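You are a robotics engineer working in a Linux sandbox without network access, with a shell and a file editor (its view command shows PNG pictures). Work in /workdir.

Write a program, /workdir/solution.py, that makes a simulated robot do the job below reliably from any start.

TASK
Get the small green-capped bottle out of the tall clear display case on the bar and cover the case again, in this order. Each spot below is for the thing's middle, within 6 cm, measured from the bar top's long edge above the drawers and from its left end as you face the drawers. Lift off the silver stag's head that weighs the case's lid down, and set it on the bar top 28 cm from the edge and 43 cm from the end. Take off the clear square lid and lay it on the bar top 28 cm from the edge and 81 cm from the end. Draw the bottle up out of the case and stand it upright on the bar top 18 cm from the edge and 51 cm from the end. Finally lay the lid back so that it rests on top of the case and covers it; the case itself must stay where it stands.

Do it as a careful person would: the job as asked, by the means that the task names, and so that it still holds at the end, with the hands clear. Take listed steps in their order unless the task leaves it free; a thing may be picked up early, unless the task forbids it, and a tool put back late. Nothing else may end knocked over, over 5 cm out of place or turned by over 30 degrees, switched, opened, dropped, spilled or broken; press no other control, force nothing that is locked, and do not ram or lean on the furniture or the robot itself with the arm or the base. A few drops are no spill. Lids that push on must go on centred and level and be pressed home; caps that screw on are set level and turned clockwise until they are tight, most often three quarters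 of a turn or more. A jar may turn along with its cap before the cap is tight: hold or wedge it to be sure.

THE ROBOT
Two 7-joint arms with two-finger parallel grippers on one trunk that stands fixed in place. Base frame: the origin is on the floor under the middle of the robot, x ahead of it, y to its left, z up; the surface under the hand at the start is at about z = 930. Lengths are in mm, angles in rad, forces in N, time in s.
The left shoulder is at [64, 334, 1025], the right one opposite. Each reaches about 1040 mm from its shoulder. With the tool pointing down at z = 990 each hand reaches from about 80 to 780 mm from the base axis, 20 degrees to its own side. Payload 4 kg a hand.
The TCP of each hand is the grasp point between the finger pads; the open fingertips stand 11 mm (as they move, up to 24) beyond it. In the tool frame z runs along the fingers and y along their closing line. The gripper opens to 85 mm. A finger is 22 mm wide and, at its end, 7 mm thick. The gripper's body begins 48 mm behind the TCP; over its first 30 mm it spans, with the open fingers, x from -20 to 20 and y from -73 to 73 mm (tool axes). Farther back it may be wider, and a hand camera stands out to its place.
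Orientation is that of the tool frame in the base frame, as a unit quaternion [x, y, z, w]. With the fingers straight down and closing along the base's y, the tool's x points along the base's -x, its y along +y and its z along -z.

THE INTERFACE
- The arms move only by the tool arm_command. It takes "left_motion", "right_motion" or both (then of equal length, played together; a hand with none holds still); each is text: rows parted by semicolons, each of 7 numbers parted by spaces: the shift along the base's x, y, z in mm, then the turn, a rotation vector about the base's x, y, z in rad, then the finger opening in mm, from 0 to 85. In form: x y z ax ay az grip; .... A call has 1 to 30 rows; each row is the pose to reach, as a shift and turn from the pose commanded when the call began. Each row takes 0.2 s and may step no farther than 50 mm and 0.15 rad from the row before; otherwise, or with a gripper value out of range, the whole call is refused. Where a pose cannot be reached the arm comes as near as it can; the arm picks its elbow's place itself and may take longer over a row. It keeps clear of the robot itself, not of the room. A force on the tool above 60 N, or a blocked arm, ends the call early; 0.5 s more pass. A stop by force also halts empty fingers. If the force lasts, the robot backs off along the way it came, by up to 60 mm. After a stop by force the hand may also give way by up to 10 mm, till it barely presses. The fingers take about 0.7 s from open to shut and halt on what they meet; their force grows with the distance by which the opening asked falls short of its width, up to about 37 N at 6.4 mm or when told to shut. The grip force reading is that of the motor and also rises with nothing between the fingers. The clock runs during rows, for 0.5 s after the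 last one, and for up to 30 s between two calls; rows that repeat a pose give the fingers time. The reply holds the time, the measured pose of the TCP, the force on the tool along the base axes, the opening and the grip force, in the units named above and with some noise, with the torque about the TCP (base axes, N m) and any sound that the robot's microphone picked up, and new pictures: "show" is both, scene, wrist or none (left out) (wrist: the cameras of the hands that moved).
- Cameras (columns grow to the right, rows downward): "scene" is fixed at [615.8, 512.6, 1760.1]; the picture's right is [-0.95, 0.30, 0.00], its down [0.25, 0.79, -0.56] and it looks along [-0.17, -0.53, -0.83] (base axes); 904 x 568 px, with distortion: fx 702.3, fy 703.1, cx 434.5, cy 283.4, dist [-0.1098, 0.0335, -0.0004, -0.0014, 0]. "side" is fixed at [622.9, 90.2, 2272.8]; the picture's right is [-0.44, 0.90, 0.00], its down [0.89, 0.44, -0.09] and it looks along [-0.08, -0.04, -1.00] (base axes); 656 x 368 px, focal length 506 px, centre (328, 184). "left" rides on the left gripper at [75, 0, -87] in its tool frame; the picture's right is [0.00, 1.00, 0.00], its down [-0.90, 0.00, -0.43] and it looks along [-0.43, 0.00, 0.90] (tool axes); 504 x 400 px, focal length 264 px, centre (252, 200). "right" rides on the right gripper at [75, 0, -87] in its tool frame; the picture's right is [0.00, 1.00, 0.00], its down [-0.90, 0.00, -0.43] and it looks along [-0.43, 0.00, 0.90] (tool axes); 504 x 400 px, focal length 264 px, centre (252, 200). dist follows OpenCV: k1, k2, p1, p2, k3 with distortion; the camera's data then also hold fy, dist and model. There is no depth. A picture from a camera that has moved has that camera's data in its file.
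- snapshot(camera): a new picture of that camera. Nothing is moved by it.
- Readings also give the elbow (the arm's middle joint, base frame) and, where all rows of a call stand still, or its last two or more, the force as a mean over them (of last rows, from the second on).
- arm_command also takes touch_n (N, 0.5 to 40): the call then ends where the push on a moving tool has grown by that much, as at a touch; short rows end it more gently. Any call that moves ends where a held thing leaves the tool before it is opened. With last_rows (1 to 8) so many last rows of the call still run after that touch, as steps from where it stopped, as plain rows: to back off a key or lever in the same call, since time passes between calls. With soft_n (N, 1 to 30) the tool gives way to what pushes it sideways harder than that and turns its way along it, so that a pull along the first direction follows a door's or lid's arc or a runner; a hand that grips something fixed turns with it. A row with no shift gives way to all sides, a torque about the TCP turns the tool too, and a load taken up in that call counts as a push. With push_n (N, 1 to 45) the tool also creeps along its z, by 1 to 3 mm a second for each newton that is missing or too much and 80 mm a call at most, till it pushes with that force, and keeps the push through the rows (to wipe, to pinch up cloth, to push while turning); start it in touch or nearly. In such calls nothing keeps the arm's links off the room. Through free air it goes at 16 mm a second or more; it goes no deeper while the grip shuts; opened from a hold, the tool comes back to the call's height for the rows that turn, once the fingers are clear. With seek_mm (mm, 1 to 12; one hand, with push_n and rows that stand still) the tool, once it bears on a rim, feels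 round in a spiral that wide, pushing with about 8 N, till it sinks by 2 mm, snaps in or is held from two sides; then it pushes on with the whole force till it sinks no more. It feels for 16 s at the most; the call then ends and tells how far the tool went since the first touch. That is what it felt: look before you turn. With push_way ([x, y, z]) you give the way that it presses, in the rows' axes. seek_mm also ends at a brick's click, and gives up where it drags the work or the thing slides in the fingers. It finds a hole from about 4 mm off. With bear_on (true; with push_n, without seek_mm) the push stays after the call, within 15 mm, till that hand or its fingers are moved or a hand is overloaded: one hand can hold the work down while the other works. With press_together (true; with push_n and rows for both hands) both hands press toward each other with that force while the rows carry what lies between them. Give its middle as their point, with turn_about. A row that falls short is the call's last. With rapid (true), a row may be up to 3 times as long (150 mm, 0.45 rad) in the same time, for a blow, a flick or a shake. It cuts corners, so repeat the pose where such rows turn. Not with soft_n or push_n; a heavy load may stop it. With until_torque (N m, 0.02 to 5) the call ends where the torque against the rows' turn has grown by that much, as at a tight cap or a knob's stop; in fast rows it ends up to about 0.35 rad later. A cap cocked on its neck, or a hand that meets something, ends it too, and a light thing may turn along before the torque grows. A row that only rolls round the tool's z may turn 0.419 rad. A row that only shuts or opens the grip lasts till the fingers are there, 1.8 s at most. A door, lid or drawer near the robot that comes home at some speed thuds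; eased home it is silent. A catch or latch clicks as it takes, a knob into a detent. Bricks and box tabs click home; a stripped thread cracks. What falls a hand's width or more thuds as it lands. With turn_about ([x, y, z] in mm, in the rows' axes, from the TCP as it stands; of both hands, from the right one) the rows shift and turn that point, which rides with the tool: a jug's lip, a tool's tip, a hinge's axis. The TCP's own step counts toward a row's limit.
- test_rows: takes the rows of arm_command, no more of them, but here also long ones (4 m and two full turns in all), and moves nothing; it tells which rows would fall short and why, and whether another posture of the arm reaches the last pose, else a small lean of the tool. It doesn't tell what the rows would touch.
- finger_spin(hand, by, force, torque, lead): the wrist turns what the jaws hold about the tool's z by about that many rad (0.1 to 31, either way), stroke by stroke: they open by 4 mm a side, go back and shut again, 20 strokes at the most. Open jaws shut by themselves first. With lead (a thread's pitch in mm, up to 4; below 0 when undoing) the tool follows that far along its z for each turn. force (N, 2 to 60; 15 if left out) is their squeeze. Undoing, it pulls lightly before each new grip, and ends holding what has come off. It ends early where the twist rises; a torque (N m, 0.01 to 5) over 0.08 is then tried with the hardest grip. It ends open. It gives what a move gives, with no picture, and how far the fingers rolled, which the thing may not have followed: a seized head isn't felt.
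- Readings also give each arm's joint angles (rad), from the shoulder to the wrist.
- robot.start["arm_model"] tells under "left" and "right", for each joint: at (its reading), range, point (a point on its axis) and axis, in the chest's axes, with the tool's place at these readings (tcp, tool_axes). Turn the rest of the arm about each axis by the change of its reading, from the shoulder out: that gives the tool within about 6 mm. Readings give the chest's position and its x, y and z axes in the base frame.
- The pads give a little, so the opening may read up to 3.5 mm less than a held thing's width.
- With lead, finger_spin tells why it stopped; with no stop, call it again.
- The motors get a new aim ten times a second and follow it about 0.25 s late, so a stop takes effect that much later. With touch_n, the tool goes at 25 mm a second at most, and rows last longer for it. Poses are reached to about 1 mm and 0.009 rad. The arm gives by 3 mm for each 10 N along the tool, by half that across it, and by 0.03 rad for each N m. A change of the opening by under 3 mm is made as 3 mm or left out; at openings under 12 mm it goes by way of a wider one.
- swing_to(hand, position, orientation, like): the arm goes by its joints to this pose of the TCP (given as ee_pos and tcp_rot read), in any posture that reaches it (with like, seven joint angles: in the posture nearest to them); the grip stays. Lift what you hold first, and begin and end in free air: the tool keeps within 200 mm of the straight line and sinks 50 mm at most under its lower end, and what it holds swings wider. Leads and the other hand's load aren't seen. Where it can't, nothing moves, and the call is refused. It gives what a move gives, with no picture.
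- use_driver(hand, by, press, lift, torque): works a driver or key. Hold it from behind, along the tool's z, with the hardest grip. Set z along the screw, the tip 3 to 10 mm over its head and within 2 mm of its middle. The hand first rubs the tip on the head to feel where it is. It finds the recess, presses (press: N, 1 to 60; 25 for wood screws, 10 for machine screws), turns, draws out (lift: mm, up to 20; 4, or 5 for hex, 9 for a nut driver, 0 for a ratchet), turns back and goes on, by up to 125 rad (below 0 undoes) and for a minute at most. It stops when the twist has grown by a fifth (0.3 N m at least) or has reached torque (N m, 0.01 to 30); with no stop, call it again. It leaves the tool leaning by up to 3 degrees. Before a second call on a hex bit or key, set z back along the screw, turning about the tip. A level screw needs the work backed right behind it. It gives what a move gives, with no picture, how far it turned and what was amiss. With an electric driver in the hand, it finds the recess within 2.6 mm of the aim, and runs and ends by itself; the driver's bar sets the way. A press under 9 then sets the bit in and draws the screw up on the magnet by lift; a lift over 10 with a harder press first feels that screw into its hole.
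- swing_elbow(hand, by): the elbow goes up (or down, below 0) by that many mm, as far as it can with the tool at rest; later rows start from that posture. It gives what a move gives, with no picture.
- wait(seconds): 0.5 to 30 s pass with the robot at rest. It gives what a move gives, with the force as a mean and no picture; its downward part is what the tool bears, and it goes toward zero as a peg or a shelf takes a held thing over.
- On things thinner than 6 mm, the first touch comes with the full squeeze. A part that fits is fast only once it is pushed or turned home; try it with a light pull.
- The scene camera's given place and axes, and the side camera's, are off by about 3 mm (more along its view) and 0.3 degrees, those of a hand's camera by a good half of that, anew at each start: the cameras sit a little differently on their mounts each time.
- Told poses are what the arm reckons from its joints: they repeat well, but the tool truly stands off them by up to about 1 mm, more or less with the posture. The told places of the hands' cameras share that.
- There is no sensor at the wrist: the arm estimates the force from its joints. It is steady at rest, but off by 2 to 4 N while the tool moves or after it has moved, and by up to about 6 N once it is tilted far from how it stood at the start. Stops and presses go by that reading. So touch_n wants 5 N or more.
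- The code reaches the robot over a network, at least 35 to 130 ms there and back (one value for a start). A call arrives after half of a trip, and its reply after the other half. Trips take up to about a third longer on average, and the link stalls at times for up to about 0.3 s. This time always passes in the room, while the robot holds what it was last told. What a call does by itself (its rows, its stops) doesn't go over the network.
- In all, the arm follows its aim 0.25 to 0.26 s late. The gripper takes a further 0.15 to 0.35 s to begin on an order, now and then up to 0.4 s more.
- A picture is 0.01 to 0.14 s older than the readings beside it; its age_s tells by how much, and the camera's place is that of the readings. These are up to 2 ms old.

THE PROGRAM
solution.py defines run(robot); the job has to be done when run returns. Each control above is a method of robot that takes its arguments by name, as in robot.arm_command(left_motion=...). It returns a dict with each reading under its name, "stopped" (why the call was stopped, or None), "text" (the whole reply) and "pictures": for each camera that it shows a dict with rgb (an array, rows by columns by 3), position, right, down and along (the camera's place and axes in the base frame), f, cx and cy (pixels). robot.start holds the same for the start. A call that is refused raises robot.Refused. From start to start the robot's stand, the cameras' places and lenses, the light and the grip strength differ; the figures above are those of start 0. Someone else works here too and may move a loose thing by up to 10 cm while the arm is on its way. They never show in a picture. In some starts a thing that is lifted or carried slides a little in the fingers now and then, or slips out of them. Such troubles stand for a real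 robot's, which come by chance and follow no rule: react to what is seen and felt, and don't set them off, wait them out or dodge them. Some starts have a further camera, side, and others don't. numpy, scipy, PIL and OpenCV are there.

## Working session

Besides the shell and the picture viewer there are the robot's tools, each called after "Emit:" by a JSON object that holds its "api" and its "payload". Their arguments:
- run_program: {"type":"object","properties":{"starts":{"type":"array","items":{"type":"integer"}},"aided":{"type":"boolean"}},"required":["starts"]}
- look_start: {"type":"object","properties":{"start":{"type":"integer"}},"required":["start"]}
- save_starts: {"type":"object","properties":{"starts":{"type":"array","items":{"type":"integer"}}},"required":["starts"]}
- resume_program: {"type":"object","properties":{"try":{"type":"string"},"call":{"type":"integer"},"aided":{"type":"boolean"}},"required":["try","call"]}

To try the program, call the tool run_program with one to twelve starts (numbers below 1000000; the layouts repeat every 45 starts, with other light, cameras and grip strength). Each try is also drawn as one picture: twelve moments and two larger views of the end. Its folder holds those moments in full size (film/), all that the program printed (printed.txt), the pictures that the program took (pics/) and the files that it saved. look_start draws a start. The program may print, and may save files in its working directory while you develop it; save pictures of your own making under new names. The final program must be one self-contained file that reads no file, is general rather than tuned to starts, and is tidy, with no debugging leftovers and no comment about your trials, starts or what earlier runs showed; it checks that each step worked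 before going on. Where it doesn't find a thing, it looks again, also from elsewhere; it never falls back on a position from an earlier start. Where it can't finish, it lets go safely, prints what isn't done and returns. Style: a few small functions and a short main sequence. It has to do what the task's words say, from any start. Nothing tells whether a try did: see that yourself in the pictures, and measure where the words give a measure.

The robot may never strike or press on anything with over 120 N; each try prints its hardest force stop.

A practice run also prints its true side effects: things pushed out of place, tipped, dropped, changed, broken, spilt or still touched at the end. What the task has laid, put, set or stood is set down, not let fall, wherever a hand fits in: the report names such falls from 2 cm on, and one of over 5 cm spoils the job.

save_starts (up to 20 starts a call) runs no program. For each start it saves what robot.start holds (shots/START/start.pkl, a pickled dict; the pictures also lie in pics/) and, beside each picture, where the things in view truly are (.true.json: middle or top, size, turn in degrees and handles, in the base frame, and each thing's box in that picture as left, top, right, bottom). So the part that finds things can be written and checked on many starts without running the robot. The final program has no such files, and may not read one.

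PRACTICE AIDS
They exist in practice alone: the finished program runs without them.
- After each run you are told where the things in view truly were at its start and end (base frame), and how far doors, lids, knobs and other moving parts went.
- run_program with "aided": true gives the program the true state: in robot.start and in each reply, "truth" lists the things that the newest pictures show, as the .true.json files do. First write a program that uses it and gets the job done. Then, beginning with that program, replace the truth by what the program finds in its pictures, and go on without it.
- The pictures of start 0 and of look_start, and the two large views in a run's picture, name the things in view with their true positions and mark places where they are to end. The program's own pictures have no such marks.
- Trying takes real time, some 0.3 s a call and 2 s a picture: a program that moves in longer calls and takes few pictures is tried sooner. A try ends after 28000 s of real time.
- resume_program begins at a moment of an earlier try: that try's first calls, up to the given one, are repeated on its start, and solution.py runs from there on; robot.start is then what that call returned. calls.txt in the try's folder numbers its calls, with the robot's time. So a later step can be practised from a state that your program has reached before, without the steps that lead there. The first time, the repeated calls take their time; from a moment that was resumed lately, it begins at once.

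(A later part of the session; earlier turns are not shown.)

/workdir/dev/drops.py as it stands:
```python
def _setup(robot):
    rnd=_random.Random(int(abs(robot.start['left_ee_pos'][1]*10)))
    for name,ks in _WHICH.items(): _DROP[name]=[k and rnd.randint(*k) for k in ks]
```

```bash
cd /workdir && wc -l dev/core.py && sed -n 1,400p dev/core.py
```

```text
801 dev/core.py
"""Get the green-capped bottle out of the display case and cover the case again.

Things are found by matching their shapes in the hand cameras' pictures. Each step is the same loop:
find the thing, choose a grip that is clear and in reach, carry it, set it down by touch and look at
the result. Lengths are in mm and angles in degrees; poses are 4 x 4 matrices; bodies are rows of
balls (x, y, z, radius).
"""
from dataclasses import dataclass, field
from itertools import product

import cv2
import numpy as np
from scipy.spatial import cKDTree
from scipy.spatial.transform import Rotation

TOP = 930.0                                                              # height of the bar top
PLINTH, RIM, LID_SEAT, LID_TOP = 28.0, 140.0, 137.0, 143.0               # heights in the case
STAG_SPOT, LID_SPOT, BOTTLE_SPOT = (280, 430), (280, 810), (180, 510)    # from the edge, from the end
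HOVER, ABOVE = 50.0, 15.0                      # distance before a grip, height before a set-down
NEAR, FAR = 200.0, 340.0                       # distances from which to look
UP = np.array([0.0, 0.0, 1.0])
FLIP = np.diag([1.0, -1.0, -1.0, 1.0])


class Mishap(Exception):
    """A part of a step went wrong; the step can be tried again."""


class Misfit(Mishap):
    """The grip did not serve; another one may."""


class Unfinished(Exception):
    """The job cannot go on."""


# ---------------------------------------------------------------- geometry

def pose(position=(0, 0, 0), yaw=0.0, pitch=0.0, roll=0.0):
    matrix = np.eye(4)
    matrix[:3, :3] = Rotation.from_euler('xyz', [roll, pitch, yaw], degrees=True).as_matrix()
    matrix[:3, 3] = position
    return matrix


def tool(position, heading, lean, bank=0.0):
    """Fingers that point down and lean forward along the heading, with the camera in front."""
    return pose(position, heading, -lean, bank) @ FLIP


def raised(matrix, by):
    return pose(by * UP) @ matrix


def backed(matrix, by):
    return matrix @ pose(-by * UP)


def yaw_of(matrix):
    return np.degrees(np.arctan2(matrix[1, 0], matrix[0, 0]))


def wrap(angle, period=360.0):
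    return (angle + period / 2) % period - period / 2


def apart(a, b):
    return np.linalg.norm((a - b)[:2, 3])


def aloft(spot):
    return spot[2, 3] > TOP + 1


def turned(a, b):
    return np.degrees(Rotation.from_matrix(a[:3, :3].T @ b[:3, :3]).magnitude())


def grid(*axes):
    return np.float32(np.stack(np.meshgrid(*axes), -1).reshape(-1, len(axes)))


def spread(half, step):
    """Values from -half to half, about a step apart."""
    count = int(half / step + 0.5)
    return np.arange(-count, count + 1) * half / max(count, 1)


def rod(a, b):
    """A row of balls between two balls."""
    return np.linspace(a, b, int(np.linalg.norm(np.subtract(a, b)) / 2) + 2)


def rectangle(half_x, half_y, z, x=0.0):
    """A level outline, as rows of a point and its outward normal."""
    along = np.linspace(-0.9, 0.9, 12)
    half = np.array([(half_x, t * half_y, 0, 1, 0) for t in along] + [(t * half_x, half_y, 0, 0, 1) for t in along])
    return np.vstack([half, -half]) + (x, 0, z, 0, 0)


def circle(radius, z):
    turns = np.radians(np.arange(0, 360, 15))
    return np.array([(radius * c, radius * s, z, c, s) for c, s in zip(np.cos(turns), np.sin(turns))])


def beads(outlines, radius):
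    """Balls along outlines."""
    return np.insert(np.vstack(outlines)[:, :3], 3, radius, axis=1)


def placed(matrix, body):
    return np.c_[body[:, :3] @ matrix[:3, :3].T + matrix[:3, 3], body[:, 3]]


def bottom(matrix, body):
    return (body[:, :3] @ matrix[2, :3] + matrix[2, 3] - body[:, 3]).min()


def gap(poses, body, obstacles):
    """The least distance between a body at any of these poses and the obstacles."""
    balls = np.vstack([placed(matrix, body) for matrix in poses])
    distances, nearest = cKDTree(obstacles[:, :3]).query(balls[:, :3], k=3)
    return (distances - obstacles[nearest, 3] - balls[:, 3:]).min()


def fingertip(opening):
    """How far the fingertips stand beyond the TCP."""
    return np.sqrt(57.15 ** 2 - (opening / 2 - 4.9) ** 2) - 31.5


def gripper(opening):
    """The body of the hand and wrist in the tool frame."""
    tip, half = fingertip(opening), opening / 2
    side = [(x, half + 3.5, tip - z, 3.5) for x in (-8.5, 0, 8.5) for z in (2.5, 10, 17, 24, 31)]
    side += [(x, half + 9.5, tip - z, 3.5) for x in (-3, 3) for z in (10, 17, 24, 31)]
    for x in (-6, 6):
        side += [(x, half + 8, tip - 41, 8), (x, half + 15, tip - 55, 15), (x, 0.4 * half + 38, -68, 20)]
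    side += [(0, 15, -72, 26), (55, 25, -150, 30)]
    middle = [(75, 0, -97, 25), (0, 0, -112, 44)] + [(0, 0, -z, 52) for z in range(150, 320, 40)]
    return np.vstack([side, np.multiply(side, (1, -1, 1, 1)), middle])


# ---------------------------------------------------------------- pictures

def brightness(rgb):
    return 4 * np.log(np.float32(rgb).mean(2) + 10)


def greenness(rgb):
    red, green, blue = np.moveaxis(np.log(np.float32(rgb) + 10), -1, 0)
    return 6 * (green - np.maximum(red, blue)) + 5 * (green - blue) + green


def darkness(rgb):
    """High on the dark bar top, low on the wooden floor and the wall around it."""
    red, _, blue = np.moveaxis(np.log(np.float32(rgb) + 10), -1, 0)
    return 2 * blue - 4 * red


def details(image, blur):
    """The image without its grain and without broad patches such as glare."""
    sharp, broad = (cv2.GaussianBlur(image, (0, 0), b, borderType=cv2.BORDER_CONSTANT) for b in (blur, 4))
    return sharp - broad


def axes_of(pic):
    return np.float32([pic['right'], pic['down'], pic['along']])


def project(pic, points):
    """The columns and rows at which points show, and the pixels to a mm there."""
    x, y, z = np.moveaxis((np.float32(points) - np.float32(pic['position'])) @ axes_of(pic).T, -1, 0)
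    scale = pic['f'] / np.maximum(z, 40)
    return np.float32([pic['cx'] + scale * x, pic['cy'] + scale * y, scale])


@dataclass(eq=False)
class Outline:
    """One way that a thing can lie, known by edges across which the picture's tint falls outward."""
    marks: np.ndarray
    period: float                                      # it looks the same after this turn
    enough: float                                      # the least score that counts as seen
    tint: callable = brightness
    rest: np.ndarray = field(default_factory=pose)     # the thing's pose when it lies like this

    def contrast(self, pic, image, places, width):
        """How clearly the image steps across the outline at each place (x, y, z, yaw), up to 1."""
        c, s = np.cos(np.radians(places[:, 3:])), np.sin(np.radians(places[:, 3:]))
        values = []
        for side in (-width, width):
            x, y = np.float32(self.marks[:, :2] + side * self.marks[:, 3:]).T
            points = np.dstack([c * x - s * y, s * x + c * y, np.float32(self.marks[:, 2]) + 0 * c])
            columns, rows, _ = project(pic, points + places[:, None, :3])
            values.append(cv2.remap(image, columns, rows, cv2.INTER_LINEAR, borderValue=np.nan))
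        return np.nan_to_num(np.tanh(values[0] - values[1])).mean(1)

    def match(self, pic, guess, reach, shun=None):
        """The best score and pose within reach of a guess, away from the pose to shun."""
        image = self.tint(pic['rgb'])
        scale = project(pic, guess[:3, 3] + self.marks[:, 2].mean() * UP)[2]
        step = max(3.0, 3.0 / scale)
        per_mm = np.degrees(1 / np.hypot(*self.marks[:, :2].T).max())
        yaws = spread(self.period / 2, 1.4 * step * per_mm)
        places = grid(spread(reach, step), spread(reach, step), [0], yaws) + np.float32([*guess[:3, 3], yaw_of(guess)])
        if shun is not None:
            places = places[np.hypot(*(places[:, :2] - shun[:2, 3]).T) > 50]
        if not len(places):
            return 0.0, guess
        around = grid([-1, 0, 1], [-1, 0, 1], [0], [-per_mm, 0, per_mm] if self.period else [0])
        for keep in (40, 15, 6, 3, 1, 1, 1, 1):
            width = max(0.8 * step, 2.2 / scale)
            soft = cv2.GaussianBlur(image, (0, 0), 0.45 * width * scale)
            parts = np.array_split(places, len(places) // 1000 + 1)
            scores = np.concatenate([self.contrast(pic, soft, part, width) for part in parts])
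            best = places[np.argsort(-scores)[:keep]]
            step *= 0.6
            places = np.unique((best[:, None] + np.float32(step) * around).reshape(-1, 4), axis=0)
        return float(scores.max()), pose(best[0, :3], best[0, 3])


@dataclass(eq=False)
class Silhouette:
    """One way that a thing can lie, known by its bright body against a darker ground."""
    marks: np.ndarray
    enough: float
    rest: np.ndarray

    def slide(self, pic, image, at, reach, blur):
        """Draws the body at a pose and slides the drawing over the image: the best score and pose."""
        balls = placed(at, self.marks)
        spots = project(pic, balls[:, :3]).T
        middle, scale = balls[:, :3].mean(0), spots[:, 2].mean()
        corner, play = np.int32(spots[:, :2].min(0) - 6 * scale), int(reach * scale) + 1
        size = np.int32(spots[:, :2].max(0) + 6 * scale) - corner
        drawing = np.zeros(2 * size[::-1], np.uint8)
        for x, y, radius in np.int32(32 * np.c_[spots[:, :2] - corner + 0.25, balls[:, 3] * spots[:, 2]]).tolist():
            cv2.circle(drawing, (x, y), radius, 255, -1, shift=4)
        drawing = details(np.float32(cv2.resize(drawing, size, interpolation=cv2.INTER_AREA)), blur)
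        window = cv2.warpAffine(image, np.c_[np.eye(2), play - corner], size + 2 * play)
        _, score, _, found = cv2.minMaxLoc(cv2.matchTemplate(window, drawing, cv2.TM_CCOEFF_NORMED))
        ray = np.r_[project(pic, middle)[:2] + found - play - (pic['cx'], pic['cy']), pic['f']] @ axes_of(pic)
        return score, pose(pic['position'] + ray * (middle - pic['position'])[2] / ray[2] - middle) @ at

    def match(self, pic, guess, reach, shun=None):
        """The best score and pose within reach of a guess; nothing looks so like it as to need shunning."""
        light = brightness(pic['rgb']) / 4
        image = np.clip(light - np.median(light), 0, 1)
        tiles = spread(max(reach - 40, 0), 80)
        best, reach = [(0.0, pose(shift) @ guess) for shift in grid(tiles, tiles, [0])], min(reach, 45)
        for swing, step, blur, keep in ((180, 9, 2.0, 8), (5, 5, 1.6, 3), (3, 3, 1.3, 1), (2, 1, 1.0, 1)):
            soft = details(image, blur)
            fits = [self.slide(pic, soft, at @ pose(yaw=yaw), reach, blur)
                    for _, at in best for yaw in spread(swing, step)]
            best, reach = sorted(fits, key=lambda fit: -fit[0])[:keep], 5
        return best[0]


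def sight(pic, look, guess, reach):
    """The pose at which a look shows in the picture, or None."""
    score, at = look.match(pic, guess, reach) if pic else (0.0, None)
    return at if score >= look.enough else None


# ---------------------------------------------------------------- the things

class Grip:
    """The fingertips' pose in the thing's frame, the opening to come with and the width held."""

    def __init__(self, fingers, opening, width, slack=4.0):
        self.tcp = backed(fingers, fingertip(width))
        self.opening, self.width, self.slack, self.failed_at = opening, width, slack, []

    def failures(self, spot):
        """How often it has failed with the thing at this spot."""
        return sum(apart(spot, other) < 15 for other in self.failed_at)


@dataclass(eq=False)
class Thing:
    name: str
    body: np.ndarray
    looks: list                         # the ways it can lie, upright first
    grips: list                         # best first
    home: float                         # the height at which it rests on or in the case,
    home_scores: list                   # and the least scores there for the ways it can lie
    target: tuple                       # its place on the bar
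    hands: tuple = ('left', 'right')    # the handier one first
    spot: np.ndarray = None             # where it was last seen,
    look: object = None                 # and how it lay there
    doubt: np.ndarray = None            # a spot that the last look before a grip did not bear out
    fallen: bool = False                # it has slipped and not been set down since

    @property
    def at(self):
        return self.spot @ self.look.rest


def make_stag():
    """The dark stopper points along +y and the snout along -y; upright, it stands on its ears."""
    beam = [(5.9, 1.5, 22.4, 1.6), (11.1, 3.7, 28.3, 1.6), (18.2, 10.4, 34.3, 1.6), (26.9, 14.3, 42.4, 1.5),
            (29.9, 11.9, 50.6, 1.2)]
    tines = [(4.9, 6, 38.4, 1.2), (12.2, 12.9, 44.4, 1.2), (21.7, 17.4, 52.6, 1.2)]
    antler = np.vstack([rod(a, b) for a, b in [*zip(beam, beam[1:]), *zip(beam[1:], tines)]])
    half = np.vstack([antler, antler * (1, -1, 1, 1), rod((9.3, 3, 8.7, 2.6), (21.8, 6, 3.7, 2.1))])
    skull, snout = (0, -1.8, 12.8, 9.3), rod((0, -9.3, 10.9, 6.2), (0, -25.8, 8.6, 4.2))
    silver = np.vstack([half, half * (-1, 1, 1, 1), skull, snout])
    rests = [pose(height * UP, 0, pitch, roll) for height, pitch, roll in (
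        (0, 0, 0), (18, 56.7, 53.4), (18, -56.7, 53.4), (23.5, 53.3, -69.3), (23.5, -53.3, -69.3),
        (37, 0, 110), (36.5, 0, -110), (55, 0, 180))]
    holds = [(0, 45), (0, 62), (0, 32), (18, 42), (-18, 42), (70, 30), (-70, 30), (70, -30), (-70, -30),
             (115, 30), (-115, 30), (50, 50), (-50, 50), (180, 55)]
    grips = [Grip(pose((0, y, z), 0, roll) @ tool((0, 0, 1), -90 * np.sign(y * lean), lean), 28, width)
             for roll, lean in holds for y, z, width in ((14, 8.7, 16), (-14, 10, 12.5))]
    grips += [Grip(tool((0, y, z), askew - 90 * np.sign(y), 40), 48, width)    # these turn it into line as they shut
              for askew in (25, -25, 42, -42) for y, z, width in ((21, 9.7, 15), (-18, 11, 12))]
    body = np.vstack([silver, rod((0, 12, 8.7, 7.7), (0, 26, 8.3, 7))])
    looks = [Silhouette(placed(rest, silver), 0.42, rest) for rest in rests]
    return Thing("stag's head", body, looks, grips, LID_TOP, [0.32] + 7 * [0.42], STAG_SPOT)


def make_lid():
    """It differs from the case's bare rim by a haze that reaches far inside its edges, and by 2 mm in width."""
    edges = rectangle(37, 37, 6)
    look = Outline(np.vstack([edges, edges * (1, 1, 1, 4, 4)]), 90, 0.68)
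    grips = [Grip(pose(yaw=side) @ tool((6, 0, height), 0, lean), 85, 74, slack=1.2)
             for height, lean in ((-0.3, 25), (1.6, 37), (8.7, 25)) for side in (0, 90, -90, 180)]
    body = beads([rectangle(half, half, 3) for half in (34, 22, 10)], 3)
    return Thing('lid', body, [look], grips, LID_SEAT, [0.68], LID_SPOT, ('right', 'left'))


def make_bottle():
    """It is taken by the cap when it stands; when it lies, with its +x up, by the body if there is room."""
    body = np.vstack([beads([circle(16, 4)], 4), rod((0, 0, 20, 20), (0, 0, 60, 20)), (0, 0, 87, 10)])
    lying = np.vstack([rectangle(39, 19.5, 19.5, x=9), rectangle(4, 10.5, 19.5, x=-44.5)])
    looks = [Outline(circle(10.3, 96.5), 0, 0.7, greenness),
             Outline(lying, 360, 0.6, lambda rgb: brightness(rgb) + greenness(rgb), pose((48, 0, 19.5), 0, -90))]
    grips = [Grip(pose(yaw=side) @ tool((ahead, 0, 86.5), 0, lean), opening, 21)
             for ahead, lean in ((6, 25), (-4, 25), (9, 10), (10, 17), (3, 60))
             for side in (0, -45, 45, -90, 90) for opening in (30, 26)]
    holds = [(45, 180, 65), (45, 180, 45), (45, 0, -35), (45, 180, 115), (20, 180, 140), (12, 180, 115), (12, 0, -110)]
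    grips += [Grip(pose(yaw=roll) @ backed(tool((0, 0, z), heading, lean), -8), 54, 39)
              for z, heading, lean in holds for roll in (0, 20, -20)]
    grips += [Grip(pose(yaw=roll) @ backed(tool((0, 0, 92), heading, lean), -7), 29, 21)
              for heading, lean in ((180, 70), (0, -80), (180, 45), (0, -105)) for roll in (0, 35, -35)]
    return Thing('bottle', body, looks, grips, PLINTH, [0.7], BOTTLE_SPOT)


CASE_BODY = beads([rectangle(34.5, 34.5, z) for z in np.arange(RIM - 1.5, 0, -5)], 1.5)
BARWARE = grid([15], np.arange(-1300, 100, 30), np.arange(15, 280, 30), [15])    # fences off the bar's back
ANY_GRIPPER = np.vstack([gripper(opening) for opening in (85, 55, 25)])
COVERED_CASE = Outline(np.vstack([rectangle(37, 37, LID_TOP), rectangle(32.7, 32.7, PLINTH)]), 90, 0.45)
CASE_FLOOR = Outline(rectangle(32.7, 32.7, PLINTH), 90, 0.55)
BAR_CORNER = Outline(np.array([row for t in range(4, 100, 3) for row in ((t, 0, 0, 0, 1), (0, -2.5 * t, 0, -1, 0))]),
                     30, 0.6, darkness)


# ---------------------------------------------------------------- the hands

class Hand:
    def __init__(self, robot, name):
        self.robot, self.name, self.reply = robot, name, robot.start
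        self.side = 1 if name == 'left' else -1
        self.rest = tool((400, 340 * self.side, 1190), 0, 25)
        self.opening, self.holding = 85.0, None

    @property
    def at(self):
        matrix = pose(self.reply[self.name + '_ee_pos'])
        matrix[:3, :3] = Rotation.from_quat(self.reply[self.name + '_tcp_rot']).as_matrix()
        return matrix

    @property
    def width(self):
        return float(self.reply[self.name + '_grip_width'])

    def picture(self):
        return self.robot.snapshot(camera=self.name)['pictures'][self.name]

    def numbers(self, matrix):
        """Position, heading, lean and bank, with the heading on the side to which this wrist can roll."""
        bank, pitch, heading = Rotation.from_matrix((matrix @ FLIP)[:3, :3]).as_euler('xyz', degrees=True)
        return np.r_[matrix[:3, 3], wrap(heading + 35 * self.side) - 35 * self.side, -pitch, bank]

    def divide(self, way, mm, degrees=6.0):
        """The poses after the first along a way, in steps of at most this size."""
        poses, ends = [], [self.numbers(matrix) for matrix in way]
        for a, b in zip(ends, ends[1:]):
            heading, lean, bank = np.abs(b - a)[3:]
            count = int(max(np.linalg.norm((b - a)[:3]) / mm, np.hypot(heading + bank, lean) / degrees)) + 1
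            poses += [tool(n[:3], *n[3:]) for n in np.linspace(a, b, count + 1)[1:]]
        return poses

    def rows(self, poses):
        at, turn, rows = self.at, np.zeros(3), []
        for matrix in poses:
            last, turn = turn, Rotation.from_matrix(matrix[:3, :3] @ at[:3, :3].T).as_rotvec()
            if np.linalg.norm(turn - last) > np.pi:    # past a half turn: keep turning the same way
                turn *= 1 - 2 * np.pi / np.linalg.norm(turn)
            rows.append(np.r_[(matrix - at)[:3, 3], turn, self.opening])
        return {self.name + '_motion': '; '.join(' '.join('%.4f' % v for v in row) for row in rows)}
```

```bash
cd /workdir && sed -n 400,820p dev/core.py
```

```text
        return {self.name + '_motion': '; '.join(' '.join('%.4f' % v for v in row) for row in rows)}

    def stretched(self, matrix):
        """Whether the elbow would be nearly straight, from where the arm may swing round into another posture."""
        return np.linalg.norm(backed(matrix, 309.5)[:3, 3] - (64, 334 * self.side, 1025)) > 728

    def reaches(self, way):
        if any(map(self.stretched, [way[0], *self.divide(way, 40)])):
            return False
        try:
            return 'fall short' not in self.robot.test_rows(**self.rows(self.divide([self.at, *way], 300, 40)))['text']
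        except self.robot.Refused:
            return False

    def play(self, poses, **options):
        """Runs the poses in one call; True if a touch ended it."""
        try:
            self.reply = self.robot.arm_command(**self.rows(poses), **options)
        except self.robot.Refused as refusal:
            raise Mishap(refusal)
        stopped = self.reply['stopped'] or ''
        if self.holding and (self.width < self.holding - 5 or 'left the tool' in stopped):
            self.holding = None
            raise Mishap('it slipped out of the fingers')
        if stopped and 'changed by' not in stopped and 'left the tool' not in stopped:
            raise Mishap(stopped)
        return 'changed by' in stopped

    def follow(self, way):
        """Moves along the way; False if the arm fell short of it."""
        poses = self.divide([self.at, *way], 25 if self.holding else 40)
        for first in range(0, len(poses), 25):
            self.play(poses[first:first + 25])
            if 'out of reach' in self.reply['text']:
                return False
        return True

    def go(self, *way):
        """Moves along the way, or else comes back as it went."""
        poses = [self.at, *self.divide([self.at, *way], 25)]
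        if not self.follow(way):
            got = np.argmin([np.linalg.norm((matrix - self.at)[:3, 3]) + turned(matrix, self.at) for matrix in poses])
            self.follow(poses[got::-1])
            raise Misfit('the arm fell short')

    def feel(self, goal, step=1.0, force=6.0):
        """Goes slowly toward the goal; True if it touched something."""
        step = max(step, np.linalg.norm((goal - self.at)[:3, 3]) / 29)
        return self.play(self.divide([self.at, goal], step), touch_n=force)

    def fingers(self, opening):
        if opening != self.opening:
            self.opening = float(np.clip(opening, 0, 85))
            self.play([self.at] * 3)

    def back_off(self):
        way = [backed(self.at, by) for by in np.linspace(10, HOVER, 5)]
        self.go(*[matrix for matrix in way if not self.stretched(matrix)][-1:])

    def release(self, opening):
        self.holding = None
        self.fingers(opening)
        self.back_off()

    def let_go(self):
        """Sets down whatever the hand holds, right where it is, and backs off.

        Empty fingers stay as they are: if they spread, they could catch in what has just slipped out.
        """
        try:
            if self.holding:
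                self.feel(raised(self.at, TOP - self.at[2, 3]), 4)
            self.release(self.width + 12 if self.holding else self.opening)
        except Mishap as mishap:
            print(f'while letting go: {mishap}')

    def route(self, start, goal, body, obstacles, margin=2.0, lift=0.0):
        """The lowest clear way up, across and down to the goal, or None."""
        if gap([goal], body, obstacles) < margin or bottom(goal, body) < TOP + 8:
            return None
        for height in np.arange(min(start[2, 3] + lift, goal[2, 3]), TOP + 360, 6):
            up, over = raised(start, max(height - start[2, 3], lift)), raised(goal, max(height - goal[2, 3], 0))
            across = self.divide([up, over], 10)
            if gap(across, body, obstacles) > 15 and min(bottom(p, body) for p in across) > TOP + 8:
                return [up, over, goal] if gap(self.divide([over, goal], 6), body, obstacles) > margin else None
        return None


# ---------------------------------------------------------------- the job

class Job:
    def __init__(self, robot):
        self.hands = {name: Hand(robot, name) for name in ('left', 'right')}
        self.stag, self.lid, self.bottle = make_stag(), make_lid(), make_bottle()
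        self.corner = self.case = None

    def obstacles(self, hand, without=None):
        """All that is known to be in this hand's way."""
        things = [thing for thing in (self.stag, self.lid, self.bottle) if thing.look]
        bodies = [(other.at, gripper(85)) for other in self.hands.values() if other is not hand]
        bodies += [(thing.at, thing.body) for thing in things if thing is not without]
        if self.corner is not None:
            free = max([500] + [(np.linalg.inv(self.corner) @ thing.spot)[0, 3] + 35 for thing in things])
            bodies += [(self.on_bar(free, 0), BARWARE), (self.case, CASE_BODY)]
        return np.vstack([placed(at, body) for at, body in bodies if at is not None])

    def travel(self, hand, *goals):
        """Takes the empty hand to the first of the goals that it can get to, and opens it there."""
        for goal in goals:
            way = hand.route(hand.at, goal, ANY_GRIPPER, self.obstacles(hand), margin=10)
            if way and hand.reaches(way):
                hand.go(*way)
                hand.fingers(85)
                return True
        return False

    def park(self, hand):
        if apart(hand.at, hand.rest) > 20 and not self.travel(hand, hand.rest):
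            hand.back_off()
            self.travel(hand, hand.rest)

    def hands_for(self, names, spot):
        """Those of the hands on whose side of the robot the spot lies, each with the other one parked."""
        for name, other in (names, names[::-1]):
            if self.hands[name].side * spot[1, 3] > -150:
                self.park(self.hands[other])
                yield self.hands[name]

    def on_bar(self, from_edge, from_end):
        return self.corner @ pose((from_edge, -from_end, 0))

    def stations(self, start):
        """Spots from which all of the bar's front can be searched, the nearest first."""
        spots = [self.on_bar(*spot) for spot in product((130, 390), range(200, 1001, 200))]
        return [pose((*start[:2, 3], TOP))] + sorted(spots, key=lambda spot: apart(spot, start))

    # -- finding

    def view(self, spot, distance, names=('left', 'right'), lean=25.0, heading=0.0):
        """A picture of the spot from about this distance, or None if no hand can get there."""
        goals = [tool(spot[:3, 3], heading + turn, lean + more) @ pose((0.43 * far - 75, 0, 87 - 0.9 * far))
                 for far, turn, more in product((distance, distance + 70), (0, 45, -45), (0, 15))]
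        return next((hand.picture() for hand in self.hands_for(names, spot) if self.travel(hand, *goals)), None)

    def search(self, name, look, stations):
        """The pose of a fixture: picked out from afar, then measured from straight above."""
        for station in stations:
            at = sight(self.view(station, FAR), look, station, 170)
            if at is not None:
                at = sight(self.view(raised(at, LID_TOP), NEAR), look, at, 30)
            if at is not None:
                return at
        raise Unfinished(f'{name} was not found')

    def survey(self):
        spots = [pose((x, y, TOP)) for x, y in product((350, 500, 200), (550, 750, 350))]
        self.corner = self.search("the bar's corner", BAR_CORNER, spots)
        self.case = self.search('the case', COVERED_CASE, self.stations(pose((600, 0, TOP))))
        for thing in (self.stag, self.lid, self.bottle):
            thing.spot, thing.look = raised(self.case, thing.home), thing.looks[0]

    def notice_case(self, pic):
        """Updates where the case stands if the picture looks down into it."""
        above = pic and apart(pose(pic['position']), self.case) < 60
        at = sight(pic, CASE_FLOOR, self.case, 30) if above else None
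        if at is not None:
            self.case = at

    def notice(self, thing, pic, guess, reach):
        """Updates where the thing is if the picture shows it near the guess: on the bar, or on or in the case."""
        if pic is None:
            return False
        on_bar, home = raised(guess, TOP - guess[2, 3]), raised(self.case, thing.home)
        fits = [(*look.match(pic, on_bar, reach, self.case), look, look.enough) for look in thing.looks]
        if apart(guess, self.case) < reach + 30:
            fits += [(*look.match(pic, home, 35), look, least) for look, least in zip(thing.looks, thing.home_scores)]
        fits = [(score, spot, look) for score, spot, look, least in fits if score >= least]
        if fits:
            _, thing.spot, thing.look = max(fits, key=lambda fit: fit[0] - fit[2].enough)
        return bool(fits)

    def inspect(self, thing, spot, lean):
        """Looks from near by; on the lid the stag's head stands out only from the side."""
        angle = (lean + 30, -90) if thing is self.stag and aloft(spot) else (lean, 0)
        pic = self.view(raised(spot, thing.look.marks[:, 2].mean()), NEAR, thing.hands, *angle)
        self.notice_case(pic)
        return self.notice(thing, pic, spot, 40)

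    def find(self, thing):
        """Looks for the thing where it should be, then all over the bar, then again from another angle."""
        last = thing.spot
        likely = [raised(self.case, thing.home), last] if thing.fallen else [last]
        for lean in (25, 40):
            if any(self.inspect(thing, spot, lean) for spot in likely):
                return
            for station in self.stations(last):
                pic = self.view(station, FAR, thing.hands, lean)
                if self.notice(thing, pic, station, 135) and self.inspect(thing, thing.spot, lean):
                    return
        raise Unfinished(f'the {thing.name} was not found')

    # -- planning

    def floor(self, thing):
        """The height of the surface that the fingers meet beside the thing."""
        return thing.spot[2, 3] if thing is self.stag else TOP

    def gripping(self, thing, grip):
        """The TCP's pose for a grip, raised clear of the surface; None if that would spoil the grip."""
        tcp = thing.at @ grip.tcp
        short = self.floor(thing) - min(bottom(tcp, gripper(opening)) for opening in (grip.width, grip.opening))
        return raised(tcp, max(short, 0)) if short < 8 else None

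    def approach(self, hand, grip, tcp):
        """The way to just short of a grip, or None."""
        return hand.route(hand.at, backed(tcp, HOVER), gripper(grip.opening), self.obstacles(hand))

    def carry(self, hand, thing, grip, start, goal):
        """The way from a grip to just above where the thing is set down, or None."""
        held = np.linalg.inv(start) @ thing.at
        body = np.vstack([gripper(grip.width), gripper(grip.opening), placed(held, thing.body)])
        end = goal @ np.linalg.inv(held)
        if thing is self.bottle and apart(goal, self.case) < 20:
            return [raised(start, 3), raised(end, 3)]
        short = TOP - bottom(end, body)
        if short > 8:
            return None
        return hand.route(start, raised(end, max(short, 0) + ABOVE), body, self.obstacles(hand, thing), lift=ABOVE)

    def holds(self, hand, thing):
        """The grips that this hand can get to, each with its way there; tight and failed ones come last."""
        obstacles = self.obstacles(hand)
        obstacles = obstacles[obstacles[:, 2] > self.floor(thing)]
        tcps = [(grip, self.gripping(thing, grip)) for grip in thing.grips if grip.failures(thing.spot) < 2]
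        rooms = [(gap([tcp, backed(tcp, HOVER / 2)], gripper(grip.opening), obstacles), grip, tcp)
                 for grip, tcp in tcps if tcp is not None]
        for room, grip, tcp in sorted(rooms, key=lambda entry: 5 * entry[1].failures(thing.spot) - min(entry[0], 4)):
            way = room > -1.5 and self.approach(hand, grip, tcp)
            if way and hand.reaches([*way, tcp]):
                yield grip, [*way, tcp]

    def plan(self, thing, spots):
        """A hand, a grip and a goal on one of the spots such that the whole move is clear and in reach.

        A thing that lies over and cannot be stood up in one move is first laid down another way.
        """
        for look in thing.looks[:thing.looks.index(thing.look) + 1]:
            goals = sorted((spot @ look.rest for spot in spots), key=lambda goal: turned(goal, thing.at),
                           reverse=look is thing.look and look is not thing.looks[0])
            for hand in self.hands_for(thing.hands, thing.spot):
                for grip, come in self.holds(hand, thing):
                    for goal in goals:
                        way = self.carry(hand, thing, grip, come[-1], goal)
                        if way and hand.reaches([*come, *way, raised(way[-1], -ABOVE), backed(way[-1], HOVER)]):
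                            return hand, grip, goal
        raise Mishap('no way to move it was found')

    # -- moving

    def hover(self, hand, thing, grip):
        """Goes to just short of the grip and takes a last look; returns the pose in which to grip.

        If the thing was found at a doubted spot again, it is this look that was at fault.
        """
        spot, planned = thing.spot, self.gripping(thing, grip)
        hand.fingers(grip.opening)
        hand.go(*self.approach(hand, grip, planned))
        if thing.doubt is not None and apart(thing.doubt, spot) < 4:
            return planned
        tcp = self.gripping(thing, grip) if self.notice(thing, hand.picture(), spot, 15) else None
        if tcp is None or apart(tcp, planned) > 12 or turned(tcp, planned) > 15:
            thing.doubt = spot
            raise Mishap('it is not where it was')
        return tcp

    def pick(self, hand, thing, grip, tcp):
        """Goes in by feel and takes hold."""
        low = bottom(tcp, gripper(grip.width)) < self.floor(thing) + 3
        hand.go(backed(raised(tcp, 4 * low), HOVER))
        if not hand.feel(raised(tcp, 4 * low), 5, 8):
            if low and hand.feel(raised(tcp, -18)):
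                hand.go(raised(hand.at, 1 + (fingertip(grip.opening) - fingertip(grip.width)) * tcp[2, 2]))
            hand.fingers(grip.width + 3)
            hand.fingers(grip.width - 10)
        if abs(hand.width - grip.width) > grip.slack:
            hand.fingers(grip.opening)
            raise Misfit('the fingers did not get hold of it')
        hand.holding = hand.width

    def align(self, hand, held):
        """Centres the held lid over the case, by both as they show in one picture."""
        for _ in range(5):
            pic, guess = hand.picture(), hand.at @ held
            self.notice_case(pic)
            score, lid = max((self.lid.look.match(pic, raised(guess, dz), 15) for dz in range(-8, 5)),
                             key=lambda fit: fit[0])
            if score < self.lid.look.enough:
                lid = guess
            turn = wrap(yaw_of(self.case) - yaw_of(lid), 90)
            if apart(lid, self.case) < 0.8 and abs(turn) < 0.8:
                return
            hand.go(pose(self.case[:3, 3], turn) @ pose((*-lid[:2, 3], -TOP)) @ hand.at)

    def lower(self, hand):
        if not hand.feel(raised(hand.at, -ABOVE - 20)):
            raise Mishap('it met nothing to rest on')

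    def seat(self, hand, held):
        """Lowers the lid onto the case; if its height shows that it caught on the rim, feels round till it sinks."""
        self.align(hand, held)
        self.lower(hand)
        if (hand.at @ held)[2, 3] > TOP + LID_SEAT + 0.6:
            hand.play([hand.at] * 3, push_n=5, seek_mm=2, push_way=[0, 0, -1])

    def place(self, hand, thing, grip, goal):
        way = self.carry(hand, thing, grip, hand.at, goal)
        if way is None:
            raise Misfit('the way is not clear')
        held, onto_case = np.linalg.inv(hand.at) @ thing.at, apart(goal, self.case) < 20
        try:
            hand.go(*way)
            if onto_case and thing is self.lid:
                self.seat(hand, held)
            else:
                self.lower(hand)
        finally:
            thing.fallen = not hand.holding
            height = TOP + thing.home * (onto_case and not thing.fallen)
            thing.spot, thing.look = pose((*(hand.at @ held)[:2, 3], height), yaw_of(goal)), thing.looks[0]
        hand.release(grip.opening)

    def bring(self, thing, spots, done):
        """Moves the thing to one of the spots until a look shows that it is done."""
        for _ in range(10):
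            hand = None
            try:
                self.find(thing)
                if done() and not thing.fallen:
                    return
                hand, grip, goal = self.plan(thing, spots())
                self.pick(hand, thing, grip, self.hover(hand, thing, grip))
                self.place(hand, thing, grip, goal)
            except Mishap as mishap:
                print(f'{thing.name}: {mishap}')
                if hand:
                    hand.let_go()
                    if isinstance(mishap, Misfit):
                        grip.failed_at.append(thing.spot)
        raise Unfinished(f'the {thing.name} could not be put in its place')

    def stands(self, thing):
        return thing.look is thing.looks[0] and apart(thing.spot, self.on_bar(*thing.target)) < 30

    def spots_for(self, thing):
        """Its place on the bar, turned any way; a bottle close to the case's wall goes to the case's middle first."""
        if thing is self.bottle and aloft(thing.spot) and apart(thing.spot, self.case) > 4:
            return [raised(self.case, PLINTH)]
        return [pose(self.on_bar(*thing.target)[:3, 3], yaw_of(thing.spot) + turn) for turn in range(0, 360, 45)]

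    def set_on_bar(self, thing):
        self.bring(thing, lambda: self.spots_for(thing), lambda: self.stands(thing))

    def covered(self):
        return apart(self.lid.spot, self.case) < 2.5 and abs(wrap(yaw_of(self.lid.spot) - yaw_of(self.case), 90)) < 3

    def cover_case(self):
        seats = [pose(LID_SEAT * UP, turn) for turn in range(0, 360, 90)]
        self.bring(self.lid, lambda: [self.case @ seat for seat in seats], self.covered)

    def review(self):
        """Looks over the things on the bar from well above, and puts back what has been moved meanwhile."""
        for _ in range(4):
            pic = self.view(self.on_bar(*np.add(STAG_SPOT, BOTTLE_SPOT) / 2), FAR)
            astray = [thing for thing in (self.stag, self.bottle)
                      if not (self.notice(thing, pic, thing.spot, 20) and self.stands(thing))]
            if not astray:
                return
            for thing in astray:
                self.set_on_bar(thing)
            self.cover_case()

    def clear_hands(self):
        for hand in self.hands.values():
            self.park(hand)


def run(robot):
    job = Job(robot)
    steps = [('clear the view', job.clear_hands),
             ("find the bar's corner and the case", job.survey),
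             ("set the stag's head on the bar", lambda: job.set_on_bar(job.stag)),
             ('lay the lid on the bar', lambda: job.set_on_bar(job.lid)),
             ('stand the bottle on the bar', lambda: job.set_on_bar(job.bottle)),
             ('cover the case', job.cover_case),
             ('check that all is still in place', job.review),
             ('take the hands away', job.clear_hands)]
    for index, (_, step) in enumerate(steps):
        try:
            step()
        except (Unfinished, Mishap) as problem:
            print(f'Stopped: {problem}. Not done: ' + '; '.join(name for name, _ in steps[index:]))
            return
```

```bash
cd /workdir && cat dev/exercise.py; cat dev/mk.sh; cat dev/trace.py; wc -l dev/cover.py
```

```text
def _set_up(job,th,spot,look):
    goal=spot@look.rest; base=th.spot
    for yaw in (range(0,360,45) if th is job.bottle else [0]):
        th.spot=base@pose(yaw=yaw)
        for hand in job.hands_for(th.hands,th.spot):
            for grip,come in job.holds(hand,th):
                way=job.carry(hand,th,grip,come[-1],goal)
                if way and gap([backed(raised(way[-1],-ABOVE),d) for d in (0,25,50)],gripper(grip.opening),job.obstacles(hand,th))>2 and hand.reaches([*come,*way,raised(way[-1],-ABOVE),backed(way[-1],HOVER)]):
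                    try:
                        job.pick(hand,th,grip,job.hover(hand,th,grip)); job.place(hand,th,grip,goal)
                        th.spot,th.look=spot,look
                    except Mishap as m: print('   setup g%d:'%th.grips.index(grip),m); hand.let_go()
                    th.fallen=True
                    return th.grips.index(grip)
    th.spot=base
def _exercise(job,kind,n):
    seed=int(abs(job.hands['left'].robot.start['left_ee_pos'][1]*10))
    th,sc=_scenes(job,kind,40,seed); done=0; plan=Job.plan
    for spot,look in sc:
        if kind[0]=='s' and look is th.looks[0] and _random.random()<0.6: continue
        g=_set_up(job,th,spot,look)
        if g is None: continue
        n0=len(_S['log']); print('SET g%d L%d rel'%(g,th.looks.index(look)),(spot-job.case)[:2,3].round(),'y%.0f'%yaw_of(spot))
        job.set_on_bar(th)
        print('   used',[l.split('->')[1].split('[')[0].strip() for l in _S['log'][n0:] if '  -> ' in l and 'grip' in l],'end',_tr(th.name),'case',_tr('case'))
        done+=1
        if done==n: break
def _run(robot):
    global _EX
    _EX=_EXS[round(abs(robot.start['left_ee_pos'][1]*10))%len(_EXS)] if '_EXS' in globals() else _EX
    job=Job(robot); job.clear_hands(); job.survey(); job.set_on_bar(job.stag)
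    if 's' in _EX: _exercise(job,'sfree',_EX['s'])
    if 'w' in _EX: _exercise(job,'swall',_EX['w'])
    if 'e' in _EX:
        for k in range(_EX['e']):
            G=job.stag.grips; job.stag.grips=[G[28+(k*3+_EX['e'])%8]]; job.stag.fallen=True; n0=len(_S['log'])
            job.stag.target=(280+_random.uniform(-60,20),430+_random.uniform(-60,40))
            _p=Job.plan
            def once(self,th,sp):
                try: return _p(self,th,sp)
                except Mishap: th.grips=G[28:]; return _p(self,th,sp)
            Job.plan=once
            try: job.set_on_bar(job.stag)
            except Unfinished as u: print(u)
            Job.plan=_p; job.stag.grips=G
            print('  E2E',(k*3+_EX['e'])%8,[l.split('->')[1].split(']')[0].strip() for l in _S['log'][n0:] if '  -> ' in l and 'grip' in l],_tr(job.stag.name))
    if 'b' in _EX:
        job.set_on_bar(job.lid); job.set_on_bar(job.bottle); _exercise(job,'bwall',_EX['b'])
    job.clear_hands()
#!/bin/sh
# usage: mk.sh [which-dict]
cd /workdir
if [ -n "$1" ]; then (cat dev/core.py dev/trace.py dev/drops.py; echo "_WHICH=$1"; echo "$2") > solution.py; else cat dev/core.py dev/trace.py > solution.py; fi
python -c "import ast;ast.parse(open('solution.py').read())"

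# ======== dev tracing (not part of the final program)
import pickle as _pickle, time as _time, traceback as _tb, random as _random
np.set_printoptions(precision=1, suppress=True, linewidth=200)
_NAMES={"stag's head":'stag head pourer','lid':'display case lid','bottle':'green-capped bottle','case':'clear display case'}
_S=dict(truth={},t=0,stack=[],data=[],log=[],calls=0,tests=0)
_DROP={}
def _log(*a): _S['log'].append('%6.1f '%_S['t']+' '.join(str(x) for x in a))
def _tr(n):
    t=_S['truth'].get(_NAMES[n]); return '%s y%.0f t%.0f'%(np.array(t['centre']),t['yaw'],t['tilt']) if t else '-'
class _Robot:
    def __init__(s,r): s.r=r; s.start=r.start; s.Refused=r.Refused
    def __getattr__(s,name):
        def call(**kw):
            _S['calls']+=1; _S['tests']+=name=='test_rows'
            t0=_S['t']
            try: rep=getattr(s.r,name)(**kw)
            except s.r.Refused as e: _log('REFUSED',name,e); raise
            if 'time' in rep: _S['t']=rep['time']
            for t in rep.get('truth',[]):
                if 'centre' in t: _S['truth'][t['name']]=t
            if name=='snapshot':
                _S['data'].append(dict(label='/'.join(_S['stack']),pic=rep['pictures'][kw['camera']],truth=dict(_S['truth']),t=_S['t'],hand=kw['camera']))
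                _log('   pic',len(_S['data'])-1,'call',_S['calls'])
            if name=='test_rows' and 'fall short' in rep['text']: _log('   test:',rep['text'][:170].replace('\n',' '))
            if name=='arm_command':
                h='left' if 'left_motion' in kw else 'right'
                q=np.array(rep[h+'_joint angles']); n=kw[h+'_motion'].count(';')+1; dq=np.abs(q-_S.get(h,q)).max(); _S[h]=q
                if dq>0.25+0.22*n or q[3]<0.25: print('  JOINTS t=%.0f'%_S['t'],h,'rows',n,'dq %.2f q4 %.2f'%(dq,q[3]),'/'.join(_S['stack']))
                _log('   %s'%h[0],np.array(rep[h+'_ee_pos']),'f',np.array(rep[h+'_ft_force']),'w %.1f gf %.1f'%(rep[h+'_grip_width'],rep[h+'_grip_force']),(rep['stopped'] or '')[:60],*[l[:120] for l in rep['text'].split('\n') if 'heard' in l or 'reach' in l], '| '+_tr(_S['held']) if _S.get('held') else '')
            return rep
        return call
def _wrap(name):
    f=getattr(Job,name)
    def g(self,*a,**k):
        th=[x for x in a if isinstance(x,Thing)]; tag=name+(' '+th[0].name if th else '')
        if name!='notice': _S['stack'].append(tag); _log(tag)
        if name=='hover': _S['held']=th[0].name
        if name=='find': _S['held']=None
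        if name=='place': _S['first']=th[0].name; _S['grip']=a[2]
        try: r=f(self,*a,**k)
        except Exception as e: _log('!!',tag,repr(e)); raise
        finally:
            if name!='notice': _S['stack'].pop()
        if name=='notice': _log('  notice',th[0].name,r,th[0].spot[:3,3],'y%.1f'%yaw_of(th[0].spot),'look',th[0].looks.index(th[0].look),'| true',_tr(th[0].name))
        if name=='find' and th[0].fallen: print('  found',th[0].name,'look',th[0].looks.index(th[0].look),_tr(th[0].name))
        if name=='plan': _log('  ->',r[0].name,'grip',th[0].grips.index(r[1]),r[0].numbers(th[0].at@r[1].tcp),'to',r[0].numbers(r[2]@r[1].tcp),'goal tilt %.0f'%np.degrees(np.arccos(min(1,r[2][2,2]))))
        if name in('survey','align','covered'): _log('  ',name,r,'case',self.case[:2,3],'y%.1f'%yaw_of(self.case),'| true',_tr('case'),'lid',_tr('lid'),'corner',self.corner[:2,3])
        return r
    setattr(Job,name,g)
for _n in ('survey','find','notice','plan','hover','pick','place','align','covered'): _wrap(_n)
def _wrapm(cls):
    f=cls.match
    def g(self,pic,guess,reach,*a):
        t=_time.process_time(); s,p=f(self,pic,guess,reach,*a)
        if s>self.enough-0.08 and (reach!=15 or 'align' not in _S['stack']): _log('     match n%d r%d z%d rest z%.0f -> %.2f %s y%.1f (%.1fs)'%(len(self.marks),reach,guess[2,3],self.rest[2,3],s,p[:2,3],yaw_of(p),_time.process_time()-t))
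        return s,p
    cls.match=g
_wrapm(Outline); _wrapm(Silhouette)
_go=Hand.go
def _dropping_go(self,*way):
    name=_S.pop('first',None)
    k=_DROP[name].pop(0) if name and _DROP.get(name) else 0
    if k and self.holding:
        poses=self.divide([self.at,*way],25); k=min(k,len(poses)-2); key=self.name+'_motion'; w=min(85,self.width+4)
        rows=self.rows(poses[:k+3])[key].split('; ')
        rows=[' '.join(x.split()[:6]+['%.1f'%w]) if i>=k-2 else x for i,x in enumerate(rows)]
        self.holding=None; self.opening=w; self.reply=self.robot.arm_command(**{key:'; '.join(rows)})
        raise Mishap('DEV DROP at row %d'%k)
    return _go(self,*way)
Hand.go=_dropping_go
_run=run
def _setup(robot): pass
def run(robot):
    _setup(robot)
    try: _run(_Robot(robot))
    except Exception: print(_tb.format_exc()[-330:])
    print('t=%.0f calls %d tests %d pics %d'%(_S['t'],_S['calls'],_S['tests'],len(_S['data'])))
    open('log.txt','w').write('\n'.join(_S['log'])+'\n'); _pickle.dump(_S['data'],open('data.pkl','wb'))
62 dev/cover.py
```

```bash
cd /workdir && sed -i 's/for askew in (25, -25, 42, -42) for y, z, width/for askew in (25, -25) for y, z, width/' dev/core.py && grep -n "askew" dev/core.py && cat dev/cover.py && cat dev/core.py dev/trace.py dev/cover.py dev/exercise.py > solution.py; echo "_EX={'b':4}" >> solution.py
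```

```text
314:    grips += [Grip(tool((0, y, z), askew - 90 * np.sign(y), 40), 48, width)    # these turn it into line as they shut
315:              for askew in (25, -25) for y, z, width in ((21, 9.7, 15), (-18, 11, 12))]

# ======== planning coverage (dev only)
import time as _time
def _scenes(job,kind,n,seed):
    rng=np.random.default_rng(seed); c=job.case; out=[]
    th={'b':job.bottle,'s':job.stag,'l':job.lid}[kind[0]]
    others=[placed(c,CASE_BODY)]+[placed(t.at,t.body) for t in (job.stag,job.lid,job.bottle) if t is not th]
    others=np.vstack(others)
    while len(out)<n:
        look=th.looks[0]
        if kind=='bwall':
            look=th.looks[1]; spot=c@pose(yaw=rng.choice([90,180,90,180,0,-90]))@pose((55.5+rng.uniform(0,14),rng.uniform(-55,55),0),rng.choice([90,-90])+rng.normal(0,8))
        elif kind=='bfree':
            look=th.looks[1]; spot=pose(c[:3,3]+(rng.normal(-60,70),rng.normal(70,70),0),rng.uniform(-180,180))
        elif kind=='bup': spot=pose(c[:3,3]+(rng.normal(-50,40),rng.normal(55,40),0),0)
        elif kind=='sfree':
            look=th.looks[rng.choice(8,p=[.4,.15,.15,.05,.05,.07,.07,.06])]; spot=pose(c[:3,3]+(rng.normal(0,90),rng.normal(190,90),0),rng.uniform(-180,180))
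        elif kind=='lwall': spot=pose(c[:3,3]+(rng.normal(0,25),-73-rng.uniform(0,40),0),rng.normal(0,12))
        if gap([spot@look.rest],th.body,others)<0 or (np.linalg.inv(job.corner)@spot)[0,3]<20 or apart(spot,c)<50: continue
        out.append((spot,look))
    return th,out
def _stage(job,kind):
    c=job.case
    for t in (job.stag,job.lid,job.bottle): t.spot,t.look=raised(c,t.home),t.looks[0]
    if kind[0]!='s': job.stag.spot=job.on_bar(*STAG_SPOT)
    if kind[0]=='b': job.lid.spot=job.on_bar(*LID_SPOT)
def coverage(job,kind,n,seed=0,show=4):
    Hand.picture=lambda s:None
    _stage(job,kind); th,sc=_scenes(job,kind,n,seed); used={}; bad=[]; moves=[]; t0=_time.time()
    for spot,look in sc:
        th.spot,th.look=spot,look; seq=[]
        try:
            for _ in range(5):
                job.view(raised(th.spot,20),NEAR,th.hands)
                hand,grip,goal=job.plan(th,job.spots_for(th)); seq.append(th.grips.index(grip))
                th.look=min(th.looks,key=lambda l:np.linalg.norm(l.rest[2,:3]-goal[2,:3])); th.spot=goal@np.linalg.inv(th.look.rest)
                if job.stands(th): break
            else: raise Mishap('loop')
            moves.append(len(seq))
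            for g in seq: used[g]=used.get(g,0)+1
        except Mishap as m: bad.append('(%d,%d y%d L%d%s)'%(*(spot-job.case)[:2,3],yaw_of(spot),th.looks.index(look),' after %s'%seq if seq else ''))
    print(kind,'%d/%d'%(len(moves),n),'moves',np.bincount(moves)[1:],'%.0fs'%(_time.time()-t0),'grips',dict(sorted(used.items())),'\n   bad',' '.join(bad[:show]),flush=True)
class _Fake:
    Refused=KeyError
    start={}
    def test_rows(self,**k): return {'text':''}
def _fgo(self,*way):
    if not way: return
    p=way[-1]; self.reply={self.name+'_ee_pos':p[:3,3],self.name+'_tcp_rot':Rotation.from_matrix(p[:3,:3]).as_quat()}
def fake_job(x,y):
    Hand.go=_fgo; Hand.fingers=lambda s,o:None; Hand.picture=lambda s:None
    for n,s in(('left',1),('right',-1)):
        p=tool((400,340*s,1190),0,25); _Fake.start[n+'_ee_pos']=p[:3,3]; _Fake.start[n+'_tcp_rot']=Rotation.from_matrix(p[:3,:3]).as_quat()
    job=Job(_Fake()); job.case=pose((x,y,TOP)); job.corner=pose((x-279,y+613,TOP)); return job
_sc0=_scenes
def _scenes(job,kind,n,seed):
    if kind!='swall': return _sc0(job,kind,n,seed)
    rng=np.random.default_rng(seed); c=job.case; th=job.stag; out=[]
    while len(out)<n:
        look=th.looks[rng.choice(8,p=[.6,.1,.1,.04,.04,.04,.04,.04])]; spot=pose(c[:3,3]+(rng.normal(0,50),rng.uniform(50,120),0),rng.uniform(-180,180))
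        if gap([spot@look.rest],th.body,placed(c,CASE_BODY))>0: out.append((spot,look))
    return th,out
```

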